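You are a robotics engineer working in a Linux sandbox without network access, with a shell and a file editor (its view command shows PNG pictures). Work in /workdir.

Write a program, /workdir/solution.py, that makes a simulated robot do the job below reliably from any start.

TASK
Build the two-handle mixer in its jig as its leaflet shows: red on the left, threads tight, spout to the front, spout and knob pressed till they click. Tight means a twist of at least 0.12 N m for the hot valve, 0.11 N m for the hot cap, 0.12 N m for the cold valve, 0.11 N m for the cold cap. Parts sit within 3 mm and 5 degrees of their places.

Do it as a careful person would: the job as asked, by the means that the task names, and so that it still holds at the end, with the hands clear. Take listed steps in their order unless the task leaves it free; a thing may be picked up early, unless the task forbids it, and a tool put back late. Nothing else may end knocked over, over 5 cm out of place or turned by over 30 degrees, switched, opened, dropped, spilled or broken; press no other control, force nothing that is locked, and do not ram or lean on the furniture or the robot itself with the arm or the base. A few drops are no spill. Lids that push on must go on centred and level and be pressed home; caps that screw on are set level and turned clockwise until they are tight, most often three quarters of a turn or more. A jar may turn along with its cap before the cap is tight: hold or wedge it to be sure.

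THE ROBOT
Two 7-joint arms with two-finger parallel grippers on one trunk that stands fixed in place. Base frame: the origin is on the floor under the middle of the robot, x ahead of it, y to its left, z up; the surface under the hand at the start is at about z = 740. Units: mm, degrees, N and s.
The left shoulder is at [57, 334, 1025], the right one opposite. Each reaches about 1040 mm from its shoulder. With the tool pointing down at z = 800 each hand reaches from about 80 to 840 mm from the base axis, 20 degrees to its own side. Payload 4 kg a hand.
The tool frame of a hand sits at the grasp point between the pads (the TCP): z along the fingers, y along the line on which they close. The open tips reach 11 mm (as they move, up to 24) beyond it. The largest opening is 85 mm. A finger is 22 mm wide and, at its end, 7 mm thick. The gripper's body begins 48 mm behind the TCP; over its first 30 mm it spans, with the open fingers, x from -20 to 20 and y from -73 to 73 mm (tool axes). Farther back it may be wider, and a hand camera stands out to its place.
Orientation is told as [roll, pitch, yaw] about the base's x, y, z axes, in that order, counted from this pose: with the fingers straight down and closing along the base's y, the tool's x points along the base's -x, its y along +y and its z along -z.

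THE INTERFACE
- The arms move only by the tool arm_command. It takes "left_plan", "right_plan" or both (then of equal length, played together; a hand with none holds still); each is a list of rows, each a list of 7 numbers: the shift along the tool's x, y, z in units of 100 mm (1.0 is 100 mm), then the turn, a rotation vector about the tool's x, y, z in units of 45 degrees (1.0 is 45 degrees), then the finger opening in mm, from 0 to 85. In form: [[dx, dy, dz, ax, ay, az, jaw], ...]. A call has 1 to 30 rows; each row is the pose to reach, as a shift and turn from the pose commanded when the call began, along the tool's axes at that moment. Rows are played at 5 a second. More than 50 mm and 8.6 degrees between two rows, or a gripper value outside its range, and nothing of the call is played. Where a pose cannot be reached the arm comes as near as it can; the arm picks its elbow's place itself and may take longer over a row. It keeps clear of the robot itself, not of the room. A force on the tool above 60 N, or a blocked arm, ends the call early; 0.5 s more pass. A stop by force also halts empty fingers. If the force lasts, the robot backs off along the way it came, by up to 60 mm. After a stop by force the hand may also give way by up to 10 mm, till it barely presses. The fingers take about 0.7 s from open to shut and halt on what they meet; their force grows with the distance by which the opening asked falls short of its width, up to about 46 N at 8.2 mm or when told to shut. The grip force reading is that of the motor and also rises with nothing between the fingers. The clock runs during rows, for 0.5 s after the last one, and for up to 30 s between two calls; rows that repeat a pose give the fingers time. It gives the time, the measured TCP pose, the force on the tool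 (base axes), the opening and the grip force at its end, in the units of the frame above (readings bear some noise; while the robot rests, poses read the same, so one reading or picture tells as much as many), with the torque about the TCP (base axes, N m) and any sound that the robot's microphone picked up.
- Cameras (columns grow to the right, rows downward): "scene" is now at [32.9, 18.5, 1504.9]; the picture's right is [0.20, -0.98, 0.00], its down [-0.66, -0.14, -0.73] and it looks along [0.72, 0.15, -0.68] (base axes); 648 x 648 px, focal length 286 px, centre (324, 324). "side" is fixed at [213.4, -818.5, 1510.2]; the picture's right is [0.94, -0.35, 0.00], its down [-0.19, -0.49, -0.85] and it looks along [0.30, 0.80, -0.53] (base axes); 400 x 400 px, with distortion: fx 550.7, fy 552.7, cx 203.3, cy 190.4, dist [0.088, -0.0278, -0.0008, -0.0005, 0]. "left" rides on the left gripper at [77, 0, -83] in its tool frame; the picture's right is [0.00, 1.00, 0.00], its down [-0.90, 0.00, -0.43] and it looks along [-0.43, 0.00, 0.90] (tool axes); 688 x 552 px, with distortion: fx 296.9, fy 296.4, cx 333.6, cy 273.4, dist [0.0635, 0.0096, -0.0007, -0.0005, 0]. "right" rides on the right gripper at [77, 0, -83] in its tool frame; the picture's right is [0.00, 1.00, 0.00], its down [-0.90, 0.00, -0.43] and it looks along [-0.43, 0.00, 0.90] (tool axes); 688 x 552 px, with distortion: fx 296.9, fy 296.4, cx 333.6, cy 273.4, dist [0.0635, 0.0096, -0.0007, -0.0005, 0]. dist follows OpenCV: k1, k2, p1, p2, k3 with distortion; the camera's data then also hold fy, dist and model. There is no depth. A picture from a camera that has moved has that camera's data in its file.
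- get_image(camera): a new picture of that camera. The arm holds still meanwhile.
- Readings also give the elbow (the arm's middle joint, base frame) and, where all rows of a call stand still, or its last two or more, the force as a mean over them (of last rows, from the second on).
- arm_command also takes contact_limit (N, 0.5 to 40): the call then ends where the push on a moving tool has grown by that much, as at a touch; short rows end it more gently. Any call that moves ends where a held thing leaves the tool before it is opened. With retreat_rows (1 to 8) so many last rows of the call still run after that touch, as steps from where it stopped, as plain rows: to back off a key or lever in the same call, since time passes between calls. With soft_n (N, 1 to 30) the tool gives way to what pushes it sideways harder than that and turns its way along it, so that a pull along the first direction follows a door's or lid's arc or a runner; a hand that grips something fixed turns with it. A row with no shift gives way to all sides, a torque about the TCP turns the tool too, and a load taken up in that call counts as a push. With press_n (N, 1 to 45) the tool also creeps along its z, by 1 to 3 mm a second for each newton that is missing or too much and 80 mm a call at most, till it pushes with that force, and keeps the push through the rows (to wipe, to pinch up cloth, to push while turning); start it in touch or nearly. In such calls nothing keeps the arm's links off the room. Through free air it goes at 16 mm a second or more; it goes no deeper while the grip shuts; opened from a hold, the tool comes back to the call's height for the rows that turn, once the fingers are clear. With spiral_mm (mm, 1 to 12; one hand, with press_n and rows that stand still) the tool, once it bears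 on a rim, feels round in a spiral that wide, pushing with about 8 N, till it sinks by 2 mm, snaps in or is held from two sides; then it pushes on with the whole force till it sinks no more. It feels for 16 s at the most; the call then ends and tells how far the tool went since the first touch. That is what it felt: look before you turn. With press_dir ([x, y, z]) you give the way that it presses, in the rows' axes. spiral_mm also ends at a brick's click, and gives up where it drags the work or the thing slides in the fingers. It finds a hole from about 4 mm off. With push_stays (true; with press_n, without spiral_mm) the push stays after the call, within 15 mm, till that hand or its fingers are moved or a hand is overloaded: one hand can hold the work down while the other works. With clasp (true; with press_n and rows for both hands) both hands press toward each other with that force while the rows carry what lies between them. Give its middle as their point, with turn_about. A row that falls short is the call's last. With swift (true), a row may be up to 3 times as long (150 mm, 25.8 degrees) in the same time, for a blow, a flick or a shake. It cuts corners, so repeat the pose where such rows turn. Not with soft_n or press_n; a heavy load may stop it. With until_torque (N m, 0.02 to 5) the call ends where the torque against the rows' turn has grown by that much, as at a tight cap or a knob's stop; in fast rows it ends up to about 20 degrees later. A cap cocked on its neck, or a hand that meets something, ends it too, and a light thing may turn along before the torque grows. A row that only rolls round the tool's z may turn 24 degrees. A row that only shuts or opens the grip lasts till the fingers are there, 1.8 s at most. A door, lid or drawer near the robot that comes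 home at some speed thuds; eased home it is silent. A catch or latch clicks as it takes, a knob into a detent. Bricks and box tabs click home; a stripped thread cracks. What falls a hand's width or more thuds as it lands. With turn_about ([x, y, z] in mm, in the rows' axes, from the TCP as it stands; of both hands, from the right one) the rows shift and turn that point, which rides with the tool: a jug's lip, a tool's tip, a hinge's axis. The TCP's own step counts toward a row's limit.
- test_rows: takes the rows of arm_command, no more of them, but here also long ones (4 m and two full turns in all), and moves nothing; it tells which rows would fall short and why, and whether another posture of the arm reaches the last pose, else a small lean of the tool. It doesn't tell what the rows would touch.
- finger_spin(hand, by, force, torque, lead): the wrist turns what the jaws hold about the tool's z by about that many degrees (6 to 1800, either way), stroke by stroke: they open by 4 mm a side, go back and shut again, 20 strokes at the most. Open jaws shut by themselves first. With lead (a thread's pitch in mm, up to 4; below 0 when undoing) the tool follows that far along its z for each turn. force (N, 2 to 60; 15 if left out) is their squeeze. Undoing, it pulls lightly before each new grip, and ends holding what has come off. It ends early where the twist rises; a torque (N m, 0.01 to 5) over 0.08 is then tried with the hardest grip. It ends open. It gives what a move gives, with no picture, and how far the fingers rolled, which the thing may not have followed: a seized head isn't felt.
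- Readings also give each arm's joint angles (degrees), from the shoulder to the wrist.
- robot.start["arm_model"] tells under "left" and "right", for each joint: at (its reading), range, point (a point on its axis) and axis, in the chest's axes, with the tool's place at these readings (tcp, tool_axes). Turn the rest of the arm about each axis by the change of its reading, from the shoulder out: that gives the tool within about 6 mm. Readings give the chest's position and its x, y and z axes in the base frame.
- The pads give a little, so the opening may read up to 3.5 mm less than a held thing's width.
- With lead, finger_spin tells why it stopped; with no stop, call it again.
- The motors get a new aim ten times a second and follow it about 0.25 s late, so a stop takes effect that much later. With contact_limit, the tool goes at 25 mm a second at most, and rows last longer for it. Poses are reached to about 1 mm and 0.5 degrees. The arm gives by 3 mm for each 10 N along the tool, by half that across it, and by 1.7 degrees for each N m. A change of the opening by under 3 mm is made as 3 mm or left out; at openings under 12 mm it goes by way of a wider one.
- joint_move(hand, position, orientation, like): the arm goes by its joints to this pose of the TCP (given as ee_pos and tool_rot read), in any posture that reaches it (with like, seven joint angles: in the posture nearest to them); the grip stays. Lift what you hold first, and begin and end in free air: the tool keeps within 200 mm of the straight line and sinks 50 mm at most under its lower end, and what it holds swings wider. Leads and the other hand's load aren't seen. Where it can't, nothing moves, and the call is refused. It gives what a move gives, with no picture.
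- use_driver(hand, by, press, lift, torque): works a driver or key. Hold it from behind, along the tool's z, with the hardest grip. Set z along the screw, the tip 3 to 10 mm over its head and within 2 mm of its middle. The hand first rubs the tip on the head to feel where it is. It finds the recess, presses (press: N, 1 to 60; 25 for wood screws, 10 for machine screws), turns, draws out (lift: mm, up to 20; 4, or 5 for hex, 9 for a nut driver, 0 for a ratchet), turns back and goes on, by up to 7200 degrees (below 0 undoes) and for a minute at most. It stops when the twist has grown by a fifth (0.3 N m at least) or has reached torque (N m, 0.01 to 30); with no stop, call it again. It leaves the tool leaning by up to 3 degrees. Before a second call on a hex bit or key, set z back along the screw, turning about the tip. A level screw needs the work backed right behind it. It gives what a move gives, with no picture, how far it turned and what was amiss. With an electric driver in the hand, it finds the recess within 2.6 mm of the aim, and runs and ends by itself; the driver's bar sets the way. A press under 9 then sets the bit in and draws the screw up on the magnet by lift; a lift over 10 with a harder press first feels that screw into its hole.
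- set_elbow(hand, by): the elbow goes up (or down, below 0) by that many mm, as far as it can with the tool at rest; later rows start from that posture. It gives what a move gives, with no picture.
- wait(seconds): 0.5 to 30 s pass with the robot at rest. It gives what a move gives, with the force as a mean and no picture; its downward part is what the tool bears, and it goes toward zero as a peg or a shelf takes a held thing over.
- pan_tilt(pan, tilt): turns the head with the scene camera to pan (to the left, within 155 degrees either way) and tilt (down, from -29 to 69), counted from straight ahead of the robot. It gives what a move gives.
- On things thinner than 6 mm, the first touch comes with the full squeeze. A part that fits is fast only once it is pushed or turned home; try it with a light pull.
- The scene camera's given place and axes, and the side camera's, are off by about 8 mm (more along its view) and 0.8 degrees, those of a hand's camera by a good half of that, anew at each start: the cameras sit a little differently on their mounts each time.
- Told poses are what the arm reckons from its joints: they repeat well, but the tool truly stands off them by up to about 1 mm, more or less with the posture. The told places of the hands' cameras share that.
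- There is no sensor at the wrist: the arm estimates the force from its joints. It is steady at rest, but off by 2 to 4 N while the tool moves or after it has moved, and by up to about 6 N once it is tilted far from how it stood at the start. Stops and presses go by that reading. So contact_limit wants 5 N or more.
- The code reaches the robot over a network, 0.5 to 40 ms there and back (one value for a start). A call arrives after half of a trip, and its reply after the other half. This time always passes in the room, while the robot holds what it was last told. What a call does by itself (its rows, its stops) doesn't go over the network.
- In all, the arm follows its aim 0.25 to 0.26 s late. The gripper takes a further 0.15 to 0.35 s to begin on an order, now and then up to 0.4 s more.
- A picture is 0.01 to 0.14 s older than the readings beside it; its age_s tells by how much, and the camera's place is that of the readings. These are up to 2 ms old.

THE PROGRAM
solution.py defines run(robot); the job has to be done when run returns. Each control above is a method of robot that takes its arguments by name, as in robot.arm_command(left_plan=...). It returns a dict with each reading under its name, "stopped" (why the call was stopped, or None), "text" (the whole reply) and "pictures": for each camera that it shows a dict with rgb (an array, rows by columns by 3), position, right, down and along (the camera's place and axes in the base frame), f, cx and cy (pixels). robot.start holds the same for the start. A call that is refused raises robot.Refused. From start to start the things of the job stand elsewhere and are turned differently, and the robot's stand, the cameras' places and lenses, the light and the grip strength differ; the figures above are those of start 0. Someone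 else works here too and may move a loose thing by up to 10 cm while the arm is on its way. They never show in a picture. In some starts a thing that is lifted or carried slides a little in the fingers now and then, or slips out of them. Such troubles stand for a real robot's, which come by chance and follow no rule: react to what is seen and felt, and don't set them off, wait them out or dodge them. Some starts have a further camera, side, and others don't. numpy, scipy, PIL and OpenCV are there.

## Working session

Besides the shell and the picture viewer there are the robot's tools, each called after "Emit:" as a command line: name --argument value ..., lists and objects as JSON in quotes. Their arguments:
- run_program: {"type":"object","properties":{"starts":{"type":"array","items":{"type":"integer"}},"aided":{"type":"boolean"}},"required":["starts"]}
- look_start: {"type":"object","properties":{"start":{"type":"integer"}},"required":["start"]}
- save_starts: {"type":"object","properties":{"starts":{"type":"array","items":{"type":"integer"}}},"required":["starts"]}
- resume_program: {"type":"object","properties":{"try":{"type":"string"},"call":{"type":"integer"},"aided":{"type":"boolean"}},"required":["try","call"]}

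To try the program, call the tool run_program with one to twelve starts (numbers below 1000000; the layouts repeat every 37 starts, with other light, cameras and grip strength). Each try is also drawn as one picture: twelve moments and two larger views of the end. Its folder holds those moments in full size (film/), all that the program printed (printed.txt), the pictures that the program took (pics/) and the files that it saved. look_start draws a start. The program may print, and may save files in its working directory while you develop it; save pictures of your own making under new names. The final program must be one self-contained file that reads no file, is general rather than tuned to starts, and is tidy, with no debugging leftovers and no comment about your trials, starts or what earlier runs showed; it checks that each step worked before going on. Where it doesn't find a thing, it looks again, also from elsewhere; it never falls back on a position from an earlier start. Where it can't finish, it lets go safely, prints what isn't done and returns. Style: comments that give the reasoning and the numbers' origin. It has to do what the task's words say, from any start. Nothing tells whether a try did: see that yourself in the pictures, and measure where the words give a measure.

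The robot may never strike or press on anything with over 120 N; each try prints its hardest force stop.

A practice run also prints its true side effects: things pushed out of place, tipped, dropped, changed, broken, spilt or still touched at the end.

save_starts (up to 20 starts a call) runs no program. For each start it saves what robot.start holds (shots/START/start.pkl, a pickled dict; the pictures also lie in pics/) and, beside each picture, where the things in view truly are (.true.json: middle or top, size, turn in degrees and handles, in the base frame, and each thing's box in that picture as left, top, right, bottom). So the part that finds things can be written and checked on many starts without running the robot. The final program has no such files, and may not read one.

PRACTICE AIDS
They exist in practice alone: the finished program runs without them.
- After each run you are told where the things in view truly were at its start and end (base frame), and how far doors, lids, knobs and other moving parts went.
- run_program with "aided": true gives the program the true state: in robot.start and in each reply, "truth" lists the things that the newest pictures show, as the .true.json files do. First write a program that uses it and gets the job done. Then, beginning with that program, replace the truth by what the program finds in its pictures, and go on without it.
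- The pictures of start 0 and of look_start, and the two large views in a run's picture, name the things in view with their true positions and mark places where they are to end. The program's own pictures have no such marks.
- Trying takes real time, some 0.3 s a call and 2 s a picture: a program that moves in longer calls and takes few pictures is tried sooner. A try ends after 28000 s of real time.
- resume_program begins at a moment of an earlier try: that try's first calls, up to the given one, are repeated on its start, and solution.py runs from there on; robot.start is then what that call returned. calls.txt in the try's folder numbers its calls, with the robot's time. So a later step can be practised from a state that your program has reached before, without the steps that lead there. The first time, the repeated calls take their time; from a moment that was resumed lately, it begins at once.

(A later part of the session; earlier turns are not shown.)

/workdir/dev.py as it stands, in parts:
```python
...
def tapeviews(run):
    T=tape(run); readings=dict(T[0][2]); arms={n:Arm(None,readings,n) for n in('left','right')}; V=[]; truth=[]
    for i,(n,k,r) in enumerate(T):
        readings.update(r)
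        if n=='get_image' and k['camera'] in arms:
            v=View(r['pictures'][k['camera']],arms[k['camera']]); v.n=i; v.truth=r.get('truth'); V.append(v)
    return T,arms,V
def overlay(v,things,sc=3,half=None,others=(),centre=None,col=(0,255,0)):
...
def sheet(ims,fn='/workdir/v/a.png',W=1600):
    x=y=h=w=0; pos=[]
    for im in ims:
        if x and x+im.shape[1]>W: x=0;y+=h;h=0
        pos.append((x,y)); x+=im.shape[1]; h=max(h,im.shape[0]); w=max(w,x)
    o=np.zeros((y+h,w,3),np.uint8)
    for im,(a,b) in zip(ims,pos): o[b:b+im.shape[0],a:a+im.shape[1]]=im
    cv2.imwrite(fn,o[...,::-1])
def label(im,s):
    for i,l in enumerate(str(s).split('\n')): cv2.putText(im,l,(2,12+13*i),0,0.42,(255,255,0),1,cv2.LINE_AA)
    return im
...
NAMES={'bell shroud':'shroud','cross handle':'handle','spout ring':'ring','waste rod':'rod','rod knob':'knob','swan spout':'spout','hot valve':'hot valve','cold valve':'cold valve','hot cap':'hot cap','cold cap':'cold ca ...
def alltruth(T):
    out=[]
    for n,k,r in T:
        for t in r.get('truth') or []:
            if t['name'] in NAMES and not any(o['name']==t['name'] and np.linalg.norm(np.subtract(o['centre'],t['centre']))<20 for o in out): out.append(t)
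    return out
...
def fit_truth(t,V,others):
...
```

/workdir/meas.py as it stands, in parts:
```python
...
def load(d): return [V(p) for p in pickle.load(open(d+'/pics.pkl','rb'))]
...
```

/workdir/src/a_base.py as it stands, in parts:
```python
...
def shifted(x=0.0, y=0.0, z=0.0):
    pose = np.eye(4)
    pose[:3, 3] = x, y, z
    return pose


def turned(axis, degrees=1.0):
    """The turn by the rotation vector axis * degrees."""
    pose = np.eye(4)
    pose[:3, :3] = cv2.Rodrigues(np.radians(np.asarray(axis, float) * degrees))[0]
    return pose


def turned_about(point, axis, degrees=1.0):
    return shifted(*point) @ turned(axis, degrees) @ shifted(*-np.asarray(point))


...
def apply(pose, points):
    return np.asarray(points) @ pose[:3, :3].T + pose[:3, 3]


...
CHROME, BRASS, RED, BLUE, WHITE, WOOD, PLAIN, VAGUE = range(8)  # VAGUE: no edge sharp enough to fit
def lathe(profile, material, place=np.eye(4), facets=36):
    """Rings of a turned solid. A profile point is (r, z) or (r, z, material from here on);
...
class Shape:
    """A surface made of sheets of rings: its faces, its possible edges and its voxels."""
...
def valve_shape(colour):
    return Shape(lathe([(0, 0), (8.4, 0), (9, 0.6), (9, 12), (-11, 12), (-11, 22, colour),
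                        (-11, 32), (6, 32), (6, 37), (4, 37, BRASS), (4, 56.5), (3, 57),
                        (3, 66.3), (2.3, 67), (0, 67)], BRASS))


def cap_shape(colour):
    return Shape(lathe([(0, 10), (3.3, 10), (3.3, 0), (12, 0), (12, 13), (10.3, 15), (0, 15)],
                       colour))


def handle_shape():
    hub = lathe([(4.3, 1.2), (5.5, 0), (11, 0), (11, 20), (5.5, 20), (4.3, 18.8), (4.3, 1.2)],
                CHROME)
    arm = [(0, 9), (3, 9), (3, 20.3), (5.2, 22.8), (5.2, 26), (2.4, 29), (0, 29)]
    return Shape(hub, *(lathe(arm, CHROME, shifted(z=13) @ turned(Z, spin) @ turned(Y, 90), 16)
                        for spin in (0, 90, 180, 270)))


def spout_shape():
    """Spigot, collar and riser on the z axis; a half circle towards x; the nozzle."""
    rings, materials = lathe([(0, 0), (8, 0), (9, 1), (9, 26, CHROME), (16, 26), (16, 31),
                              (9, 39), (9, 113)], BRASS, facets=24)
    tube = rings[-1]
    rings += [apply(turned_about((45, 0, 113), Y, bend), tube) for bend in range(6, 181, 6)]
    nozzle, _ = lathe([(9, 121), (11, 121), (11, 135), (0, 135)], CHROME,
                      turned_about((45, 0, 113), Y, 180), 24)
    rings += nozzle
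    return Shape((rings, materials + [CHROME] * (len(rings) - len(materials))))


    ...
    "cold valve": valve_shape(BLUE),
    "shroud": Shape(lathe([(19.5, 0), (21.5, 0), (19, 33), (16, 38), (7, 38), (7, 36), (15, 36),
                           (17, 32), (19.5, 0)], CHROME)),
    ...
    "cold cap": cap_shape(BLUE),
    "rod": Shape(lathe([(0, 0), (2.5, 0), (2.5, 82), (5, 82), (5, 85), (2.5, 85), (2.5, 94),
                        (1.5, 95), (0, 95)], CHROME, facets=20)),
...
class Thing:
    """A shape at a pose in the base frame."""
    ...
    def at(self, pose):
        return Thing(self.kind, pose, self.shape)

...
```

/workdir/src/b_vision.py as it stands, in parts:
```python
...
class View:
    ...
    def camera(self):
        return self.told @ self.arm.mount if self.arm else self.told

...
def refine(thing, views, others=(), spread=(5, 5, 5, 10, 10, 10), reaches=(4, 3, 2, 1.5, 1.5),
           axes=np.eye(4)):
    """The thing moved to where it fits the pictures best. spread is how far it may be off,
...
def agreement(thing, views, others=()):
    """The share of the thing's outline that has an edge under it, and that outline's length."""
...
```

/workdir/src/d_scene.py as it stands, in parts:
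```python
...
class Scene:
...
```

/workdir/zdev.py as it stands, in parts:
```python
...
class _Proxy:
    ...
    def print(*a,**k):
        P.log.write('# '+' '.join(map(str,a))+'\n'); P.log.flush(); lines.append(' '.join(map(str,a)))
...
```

View /workdir/v/a.png

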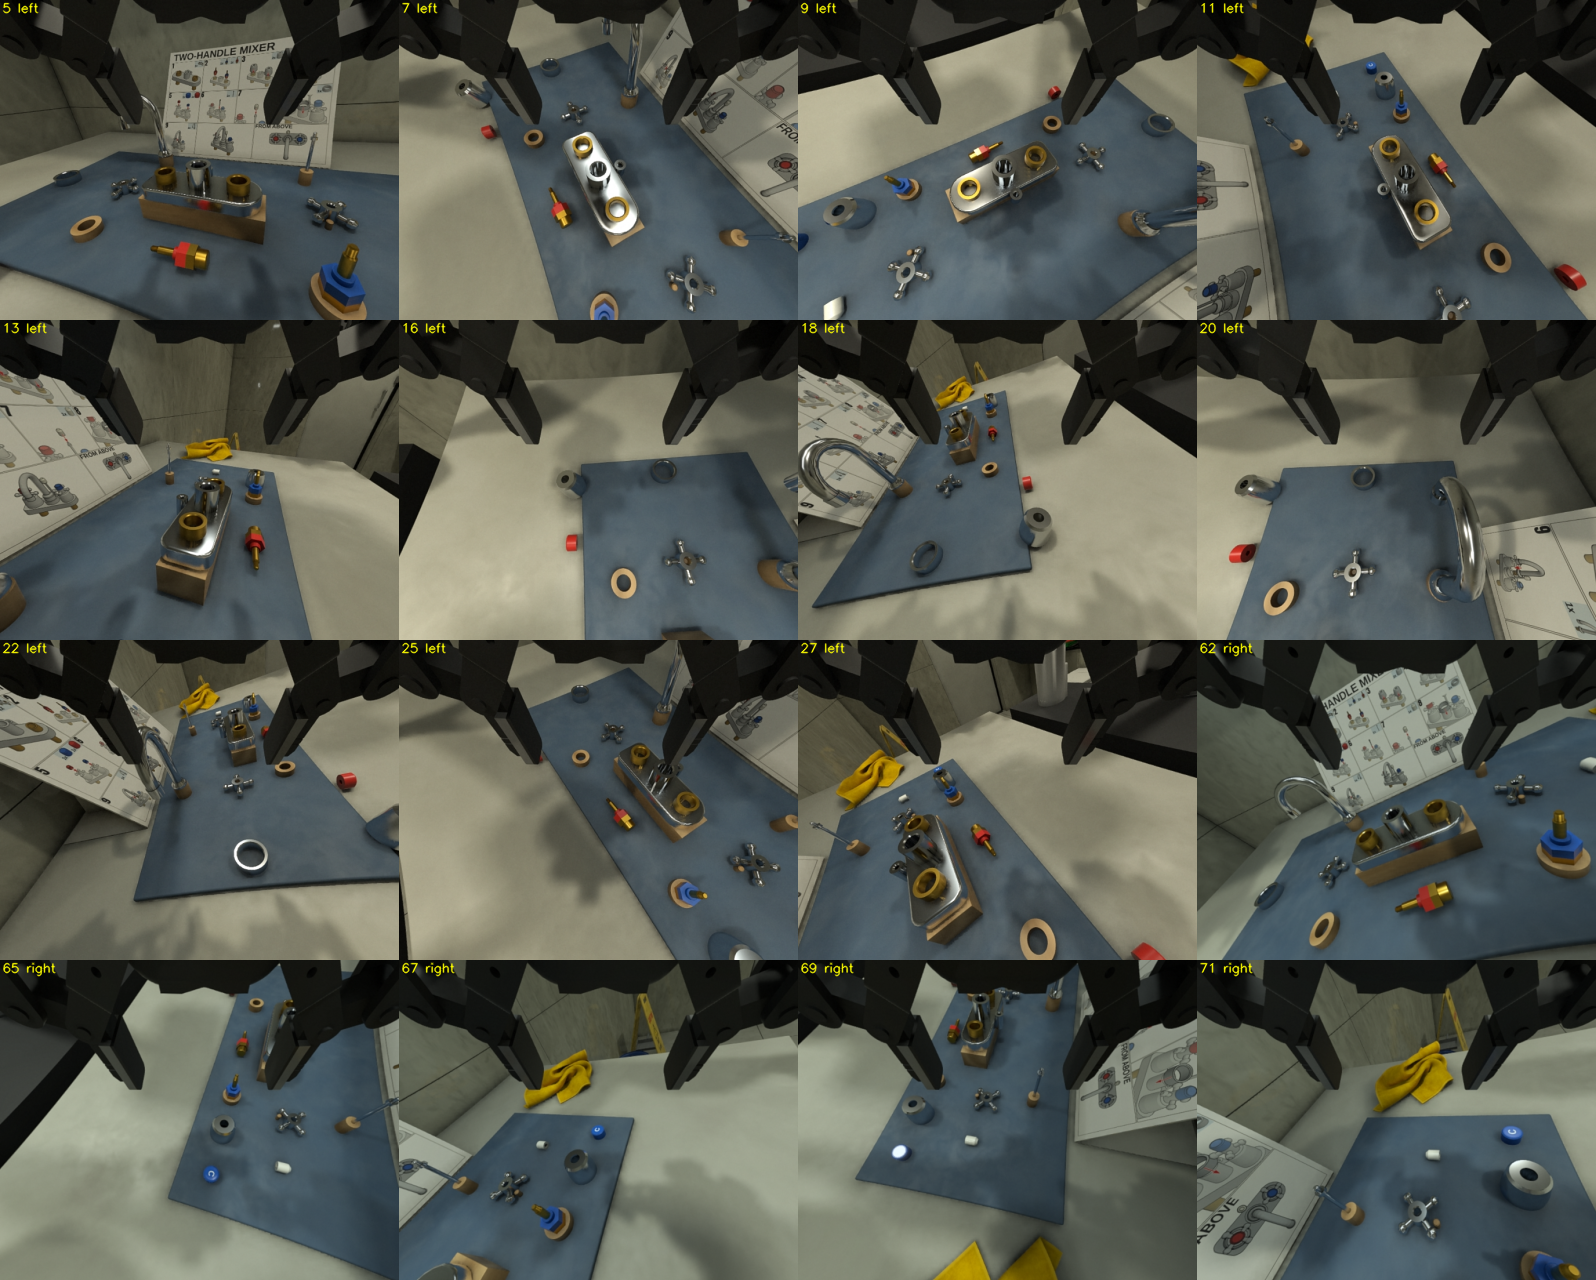

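```bash
cd /workdir; cat > t10.py <<'E'
exec(open('dev.py').read())
M=pickle.load(open('v/mounts.pkl','rb')); ims=[]
kinds=sys.argv[1].split(',')
for s in map(int,sys.argv[2].split(',')):
    T,arms,V=tapeviews(f'018_start{s}')
    for n in arms: arms[n].mount=M[s,n]; arms[n].mount_doubt=2
    scene=Scene(M[s,'left','work'])
    for t in alltruth(T):
        if NAMES[t['name']] in kinds:
            th,vs=fit_truth(t,V,scene.fixed)
            vs=[v for v in vs[:2] if np.linalg.norm(v.camera[:3,3]-th.centre)<(300 if th.kind in('spout','rod') else 200)]
            if len(vs)<2: continue
            th=refine(th,vs,scene.fixed)
            for v in vs: ims+=[label(overlay(v,[th],400,others=scene.fixed),f'{s} {th.kind} {agreement(th,[v],scene.fixed)[0]:.2f}'),overlay(v,[th],400,col=(0,0,0),others=[])*0+overlay(v,[th.at(shifted(z=900)@th.pose)],400,half=int(th.shape.radius*297/np.linalg.norm(th.centre-v.camera[:3,3])*1.15)+6,centre=th.centre)]
sheet(ims)
E
python t10.py "handle,hot valve" 3,6
```

```text
(no output)
```

View /workdir/v/a.png

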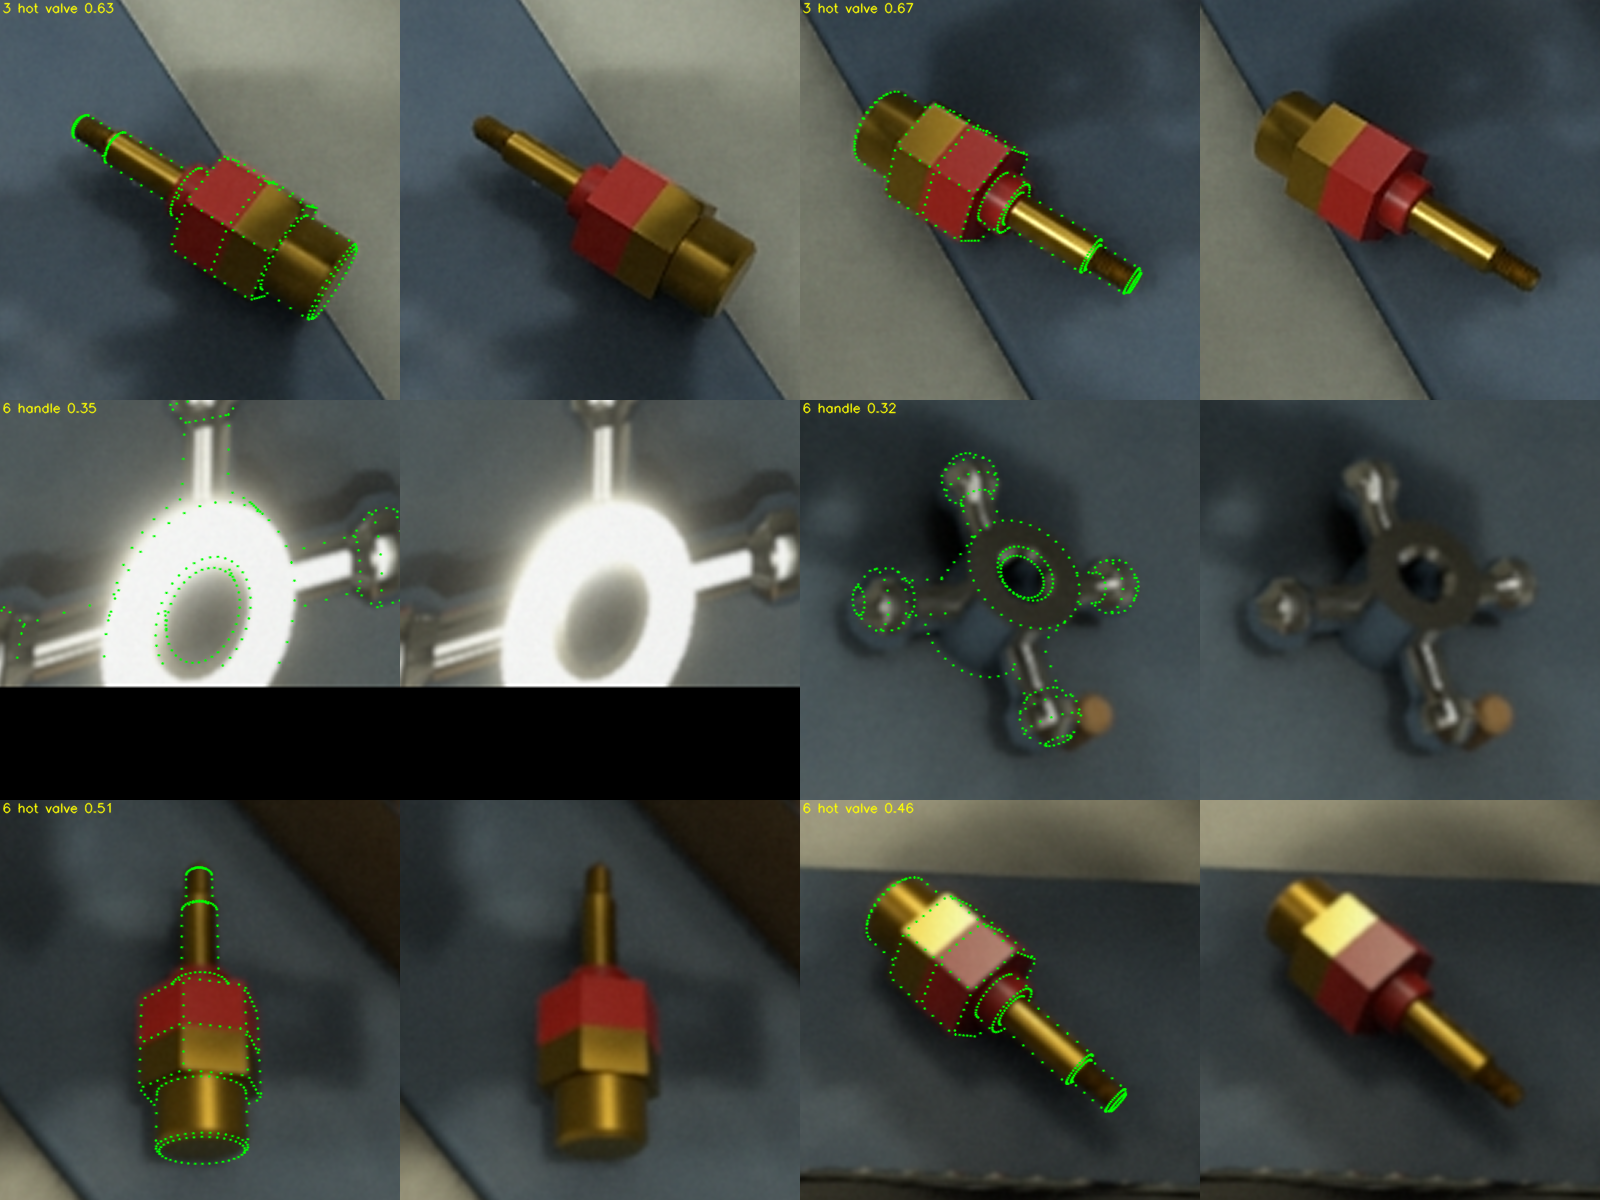

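```bash
cd /workdir; cat > t11.py <<'E'
exec(open('dev.py').read())
M=pickle.load(open('v/mounts.pkl','rb')); D={}
kinds=sys.argv[1].split(',')
for s in (1,3,5,6,7,11,13,25,26):
    T,arms,V=tapeviews(f'018_start{s}')
    for n in arms: arms[n].mount=M[s,n]; arms[n].mount_doubt=2
    scene=Scene(M[s,'left','work'])
    for t in alltruth(T):
        if NAMES[t['name']] in kinds:
            th,vs=fit_truth(t,V,scene.fixed)
            vs=[v for v in vs[:3] if np.linalg.norm(v.camera[:3,3]-th.centre)<(300 if th.kind in('spout','rod') else 200)]
            if len(vs)<2: continue
            D.setdefault(th.kind,[]).append([refine(th,vs,scene.fixed),vs,scene.fixed])
def ball(c,r,a): return [(0,9),(a,9)]+[(r*np.sin(p),c-r*np.cos(p)) for p in np.linspace(np.arcsin(a/r),np.pi,9)]
def sp(h,R,n0,n1,nr,c0,c1,c2,cr):
    rings, materials = lathe([(0, 0), (8, 0), (9, 1), (9, c0, CHROME), (cr, c0), (cr, c1),(9, c2), (9, h)], BRASS, facets=24)
    tube = rings[-1]
    rings += [apply(turned_about((R, 0, h), Y, bend), tube) for bend in range(6, 181, 6)]
    nozzle, _ = lathe([(9, h+n0), (nr, h+n0), (nr, h+n1), (0, h+n1)], CHROME,turned_about((R, 0, h), Y, 180), 24)
    rings += nozzle
    return Shape((rings, materials + [CHROME] * (len(rings) - len(materials))))
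B={'hot valve':(lambda a,b,c,d,e,f,g,h,i,j:Shape(lathe([(0, 0), (9-a, 0), (9, a), (9, b), (-11, b), (-11, c, RED),(-11, d), (e, d), (e, f), (g, f, BRASS), (g, h), (i, h),(i, 67-j), (i-j, 67), (0, 67)], BRASS)),[.8,12,22,32,6,37,4,56.5,3,1]),
'handle':(lambda a,b,c,r,z,m,R:Shape(lathe([(m-b, b), (m, 0), (R, 0), (R, 20), (m, 20), (m-b, 20-b), (m-b,b)],CHROME),*(lathe(ball(c,r,a), CHROME, shifted(z=z) @ turned(Z, spin) @ turned(Y, 90), 16) for spin in (0, 90, 180, 270))),[3,1.2,24,5,13,5.5,11]),
'ring':(lambda a,b,c:Shape(lathe([(a, b), (a+b, 0), (c, 0), (c, 16), (a+b, 16), (a, 16-b),(a, b)], CHROME, facets=48)),[16.8,1,21]),
'shroud':(lambda a,b,c,d,e:Shape(lathe([(19.5, 0), (a, 0), (b, c), (d, 38), (e, 38), (e, 36), (15, 36),(17, 32), (19.5, 0)], CHROME)),[21.5,19,33,16,7]),
'hot cap':(lambda a,b,c:Shape(lathe([(0, 10), (3.3, 10), (3.3, 0), (a, 0), (a, b), (c, 15), (0, 15)],RED)),[12,13,10.3]),
'knob':(lambda a,b,c:Shape(lathe([(0, 10), (2.8, 10), (2.8, 0), (a, 0), (a, b), (c, 20), (0, 20)],WHITE,facets=24)),[7.5,15.5,4]),
'rod':(lambda a,b,c,d,e:Shape(lathe([(0, 0), (a, 0), (a, b), (5, b), (5, c), (d, c), (d, 95-e),(d-e, 95), (0, 95)], CHROME, facets=20)),[2.5,82,85,2.5,1]),
'spout':(sp,[113,45,8,22,11,26,31,39,16])}
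for k in kinds:
    f,p=B[k]; p=np.array(p,float); data=D[k]
    def score(p):
        sh=f(*p); return np.mean([agreement(Thing(k,t.pose,sh),vs,o)[0] for t,vs,o in data])
    print(k,len(data),p,round(score(p),3))
    for step in (1,.6,.6,.3,.3):
        for i in range(len(p)):
            c=[p+d*step*np.eye(len(p))[i] for d in (0,-1,1) if p[i]+d*step>0.1]; p=max(c,key=score)
        sh=f(*p)
        for d in data: d[0]=refine(Thing(k,d[0].pose,sh),d[1],d[2],reaches=(2,1.5))
    print('  ',p,round(score(p),3),flush=True)
E
export OMP_NUM_THREADS=1 OPENBLAS_NUM_THREADS=1; (timeout 550 python t11.py "hot valve,ring,shroud,hot cap" > v/o1.txt 2>&1 &); timeout 550 python t11.py "knob,rod,spout,handle"; sleep 5; cat v/o1.txt
```

```text
knob 9 [ 7.5 15.5  4. ] 0.722
   [ 7.5 15.5  4. ] 0.722
rod 9 [ 2.5 82.  85.   2.5  1. ] 0.44
   [ 2.5 81.  85.   1.5  1.6] 0.473
spout 9 [113.  45.   8.  22.  11.  26.  31.  39.  16.] 0.541
   [113.   45.    5.2  19.8  10.7  27.3  28.2  37.1  16. ] 0.577
handle 11 [ 3.   1.2 24.   5.  13.   5.5 11. ] 0.426
   [ 1.4  1.2 24.   5.  12.   5.5 11. ] 0.479
hot valve 9 [ 0.8 12.  22.  32.   6.  37.   4.  56.5  3.   1. ] 0.564
   [ 1.1 12.  21.  32.   6.6 37.7  3.7 57.2  2.4  0.7] 0.639
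ring 9 [16.8  1.  21. ] 0.678
   [16.8  1.  21.3] 0.689
shroud 10 [21.5 19.  33.  16.   7. ] 0.587
   [21.9 19.  32.3 16.   7. ] 0.661
hot cap 9 [12.  13.  10.3] 0.651
   [12.  13.  10.6] 0.674
```

```bash
cd /workdir; python - <<'E'
import re
s=open('src/a_base.py').read()
s=s.replace('''    return Shape(lathe([(0, 0), (8.4, 0), (9, 0.6), (9, 12), (-11, 12), (-11, 22, colour),
                        (-11, 32), (6, 32), (6, 37), (4, 37, BRASS), (4, 56.5), (3, 57),
                        (3, 66.3), (2.3, 67), (0, 67)], BRASS))''','''    return Shape(lathe([(0, 0), (8, 0), (9, 1), (9, 12), (-11, 12), (-11, 21, colour), (-11, 32),
                        (6.5, 32), (6.5, 37.7), (3.8, 37.7, BRASS), (3.8, 57), (2.6, 57),
                        (2.6, 66.2), (1.8, 67), (0, 67)], BRASS))''')
s=s.replace("arm = [(0, 9), (3, 9), (3, 20.3), (5.2, 22.8), (5.2, 26), (2.4, 29), (0, 29)]","""arm = [(0, 9), (3, 9)] + [(5 * np.sin(phi), 24 - 5 * np.cos(phi))
                              for phi in np.linspace(0.64, np.pi, 9)]""").replace("shifted(z=13) @ turned(Z, spin)","shifted(z=12) @ turned(Z, spin)")
s=s.replace("(16, 26), (16, 31),\n                              (9, 39), (9, 113)]","(16, 26), (16, 29),\n                              (9, 37), (9, 113)]").replace("[(9, 121), (11, 121), (11, 135), (0, 135)]","[(9, 118), (10.7, 118), (10.7, 133), (0, 133)]")
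s=s.replace("(19.5, 0), (21.5, 0), (19, 33)","(19.5, 0), (21.7, 0), (19, 32.3)").replace("(10.3, 15)","(10.6, 15)").replace("(2.5, 82), (5, 82)","(2.5, 81), (5, 81)")
open('src/a_base.py','w').write(s)
E
python t10.py "rod,spout,ring" 5
```

```text
(no output)
```

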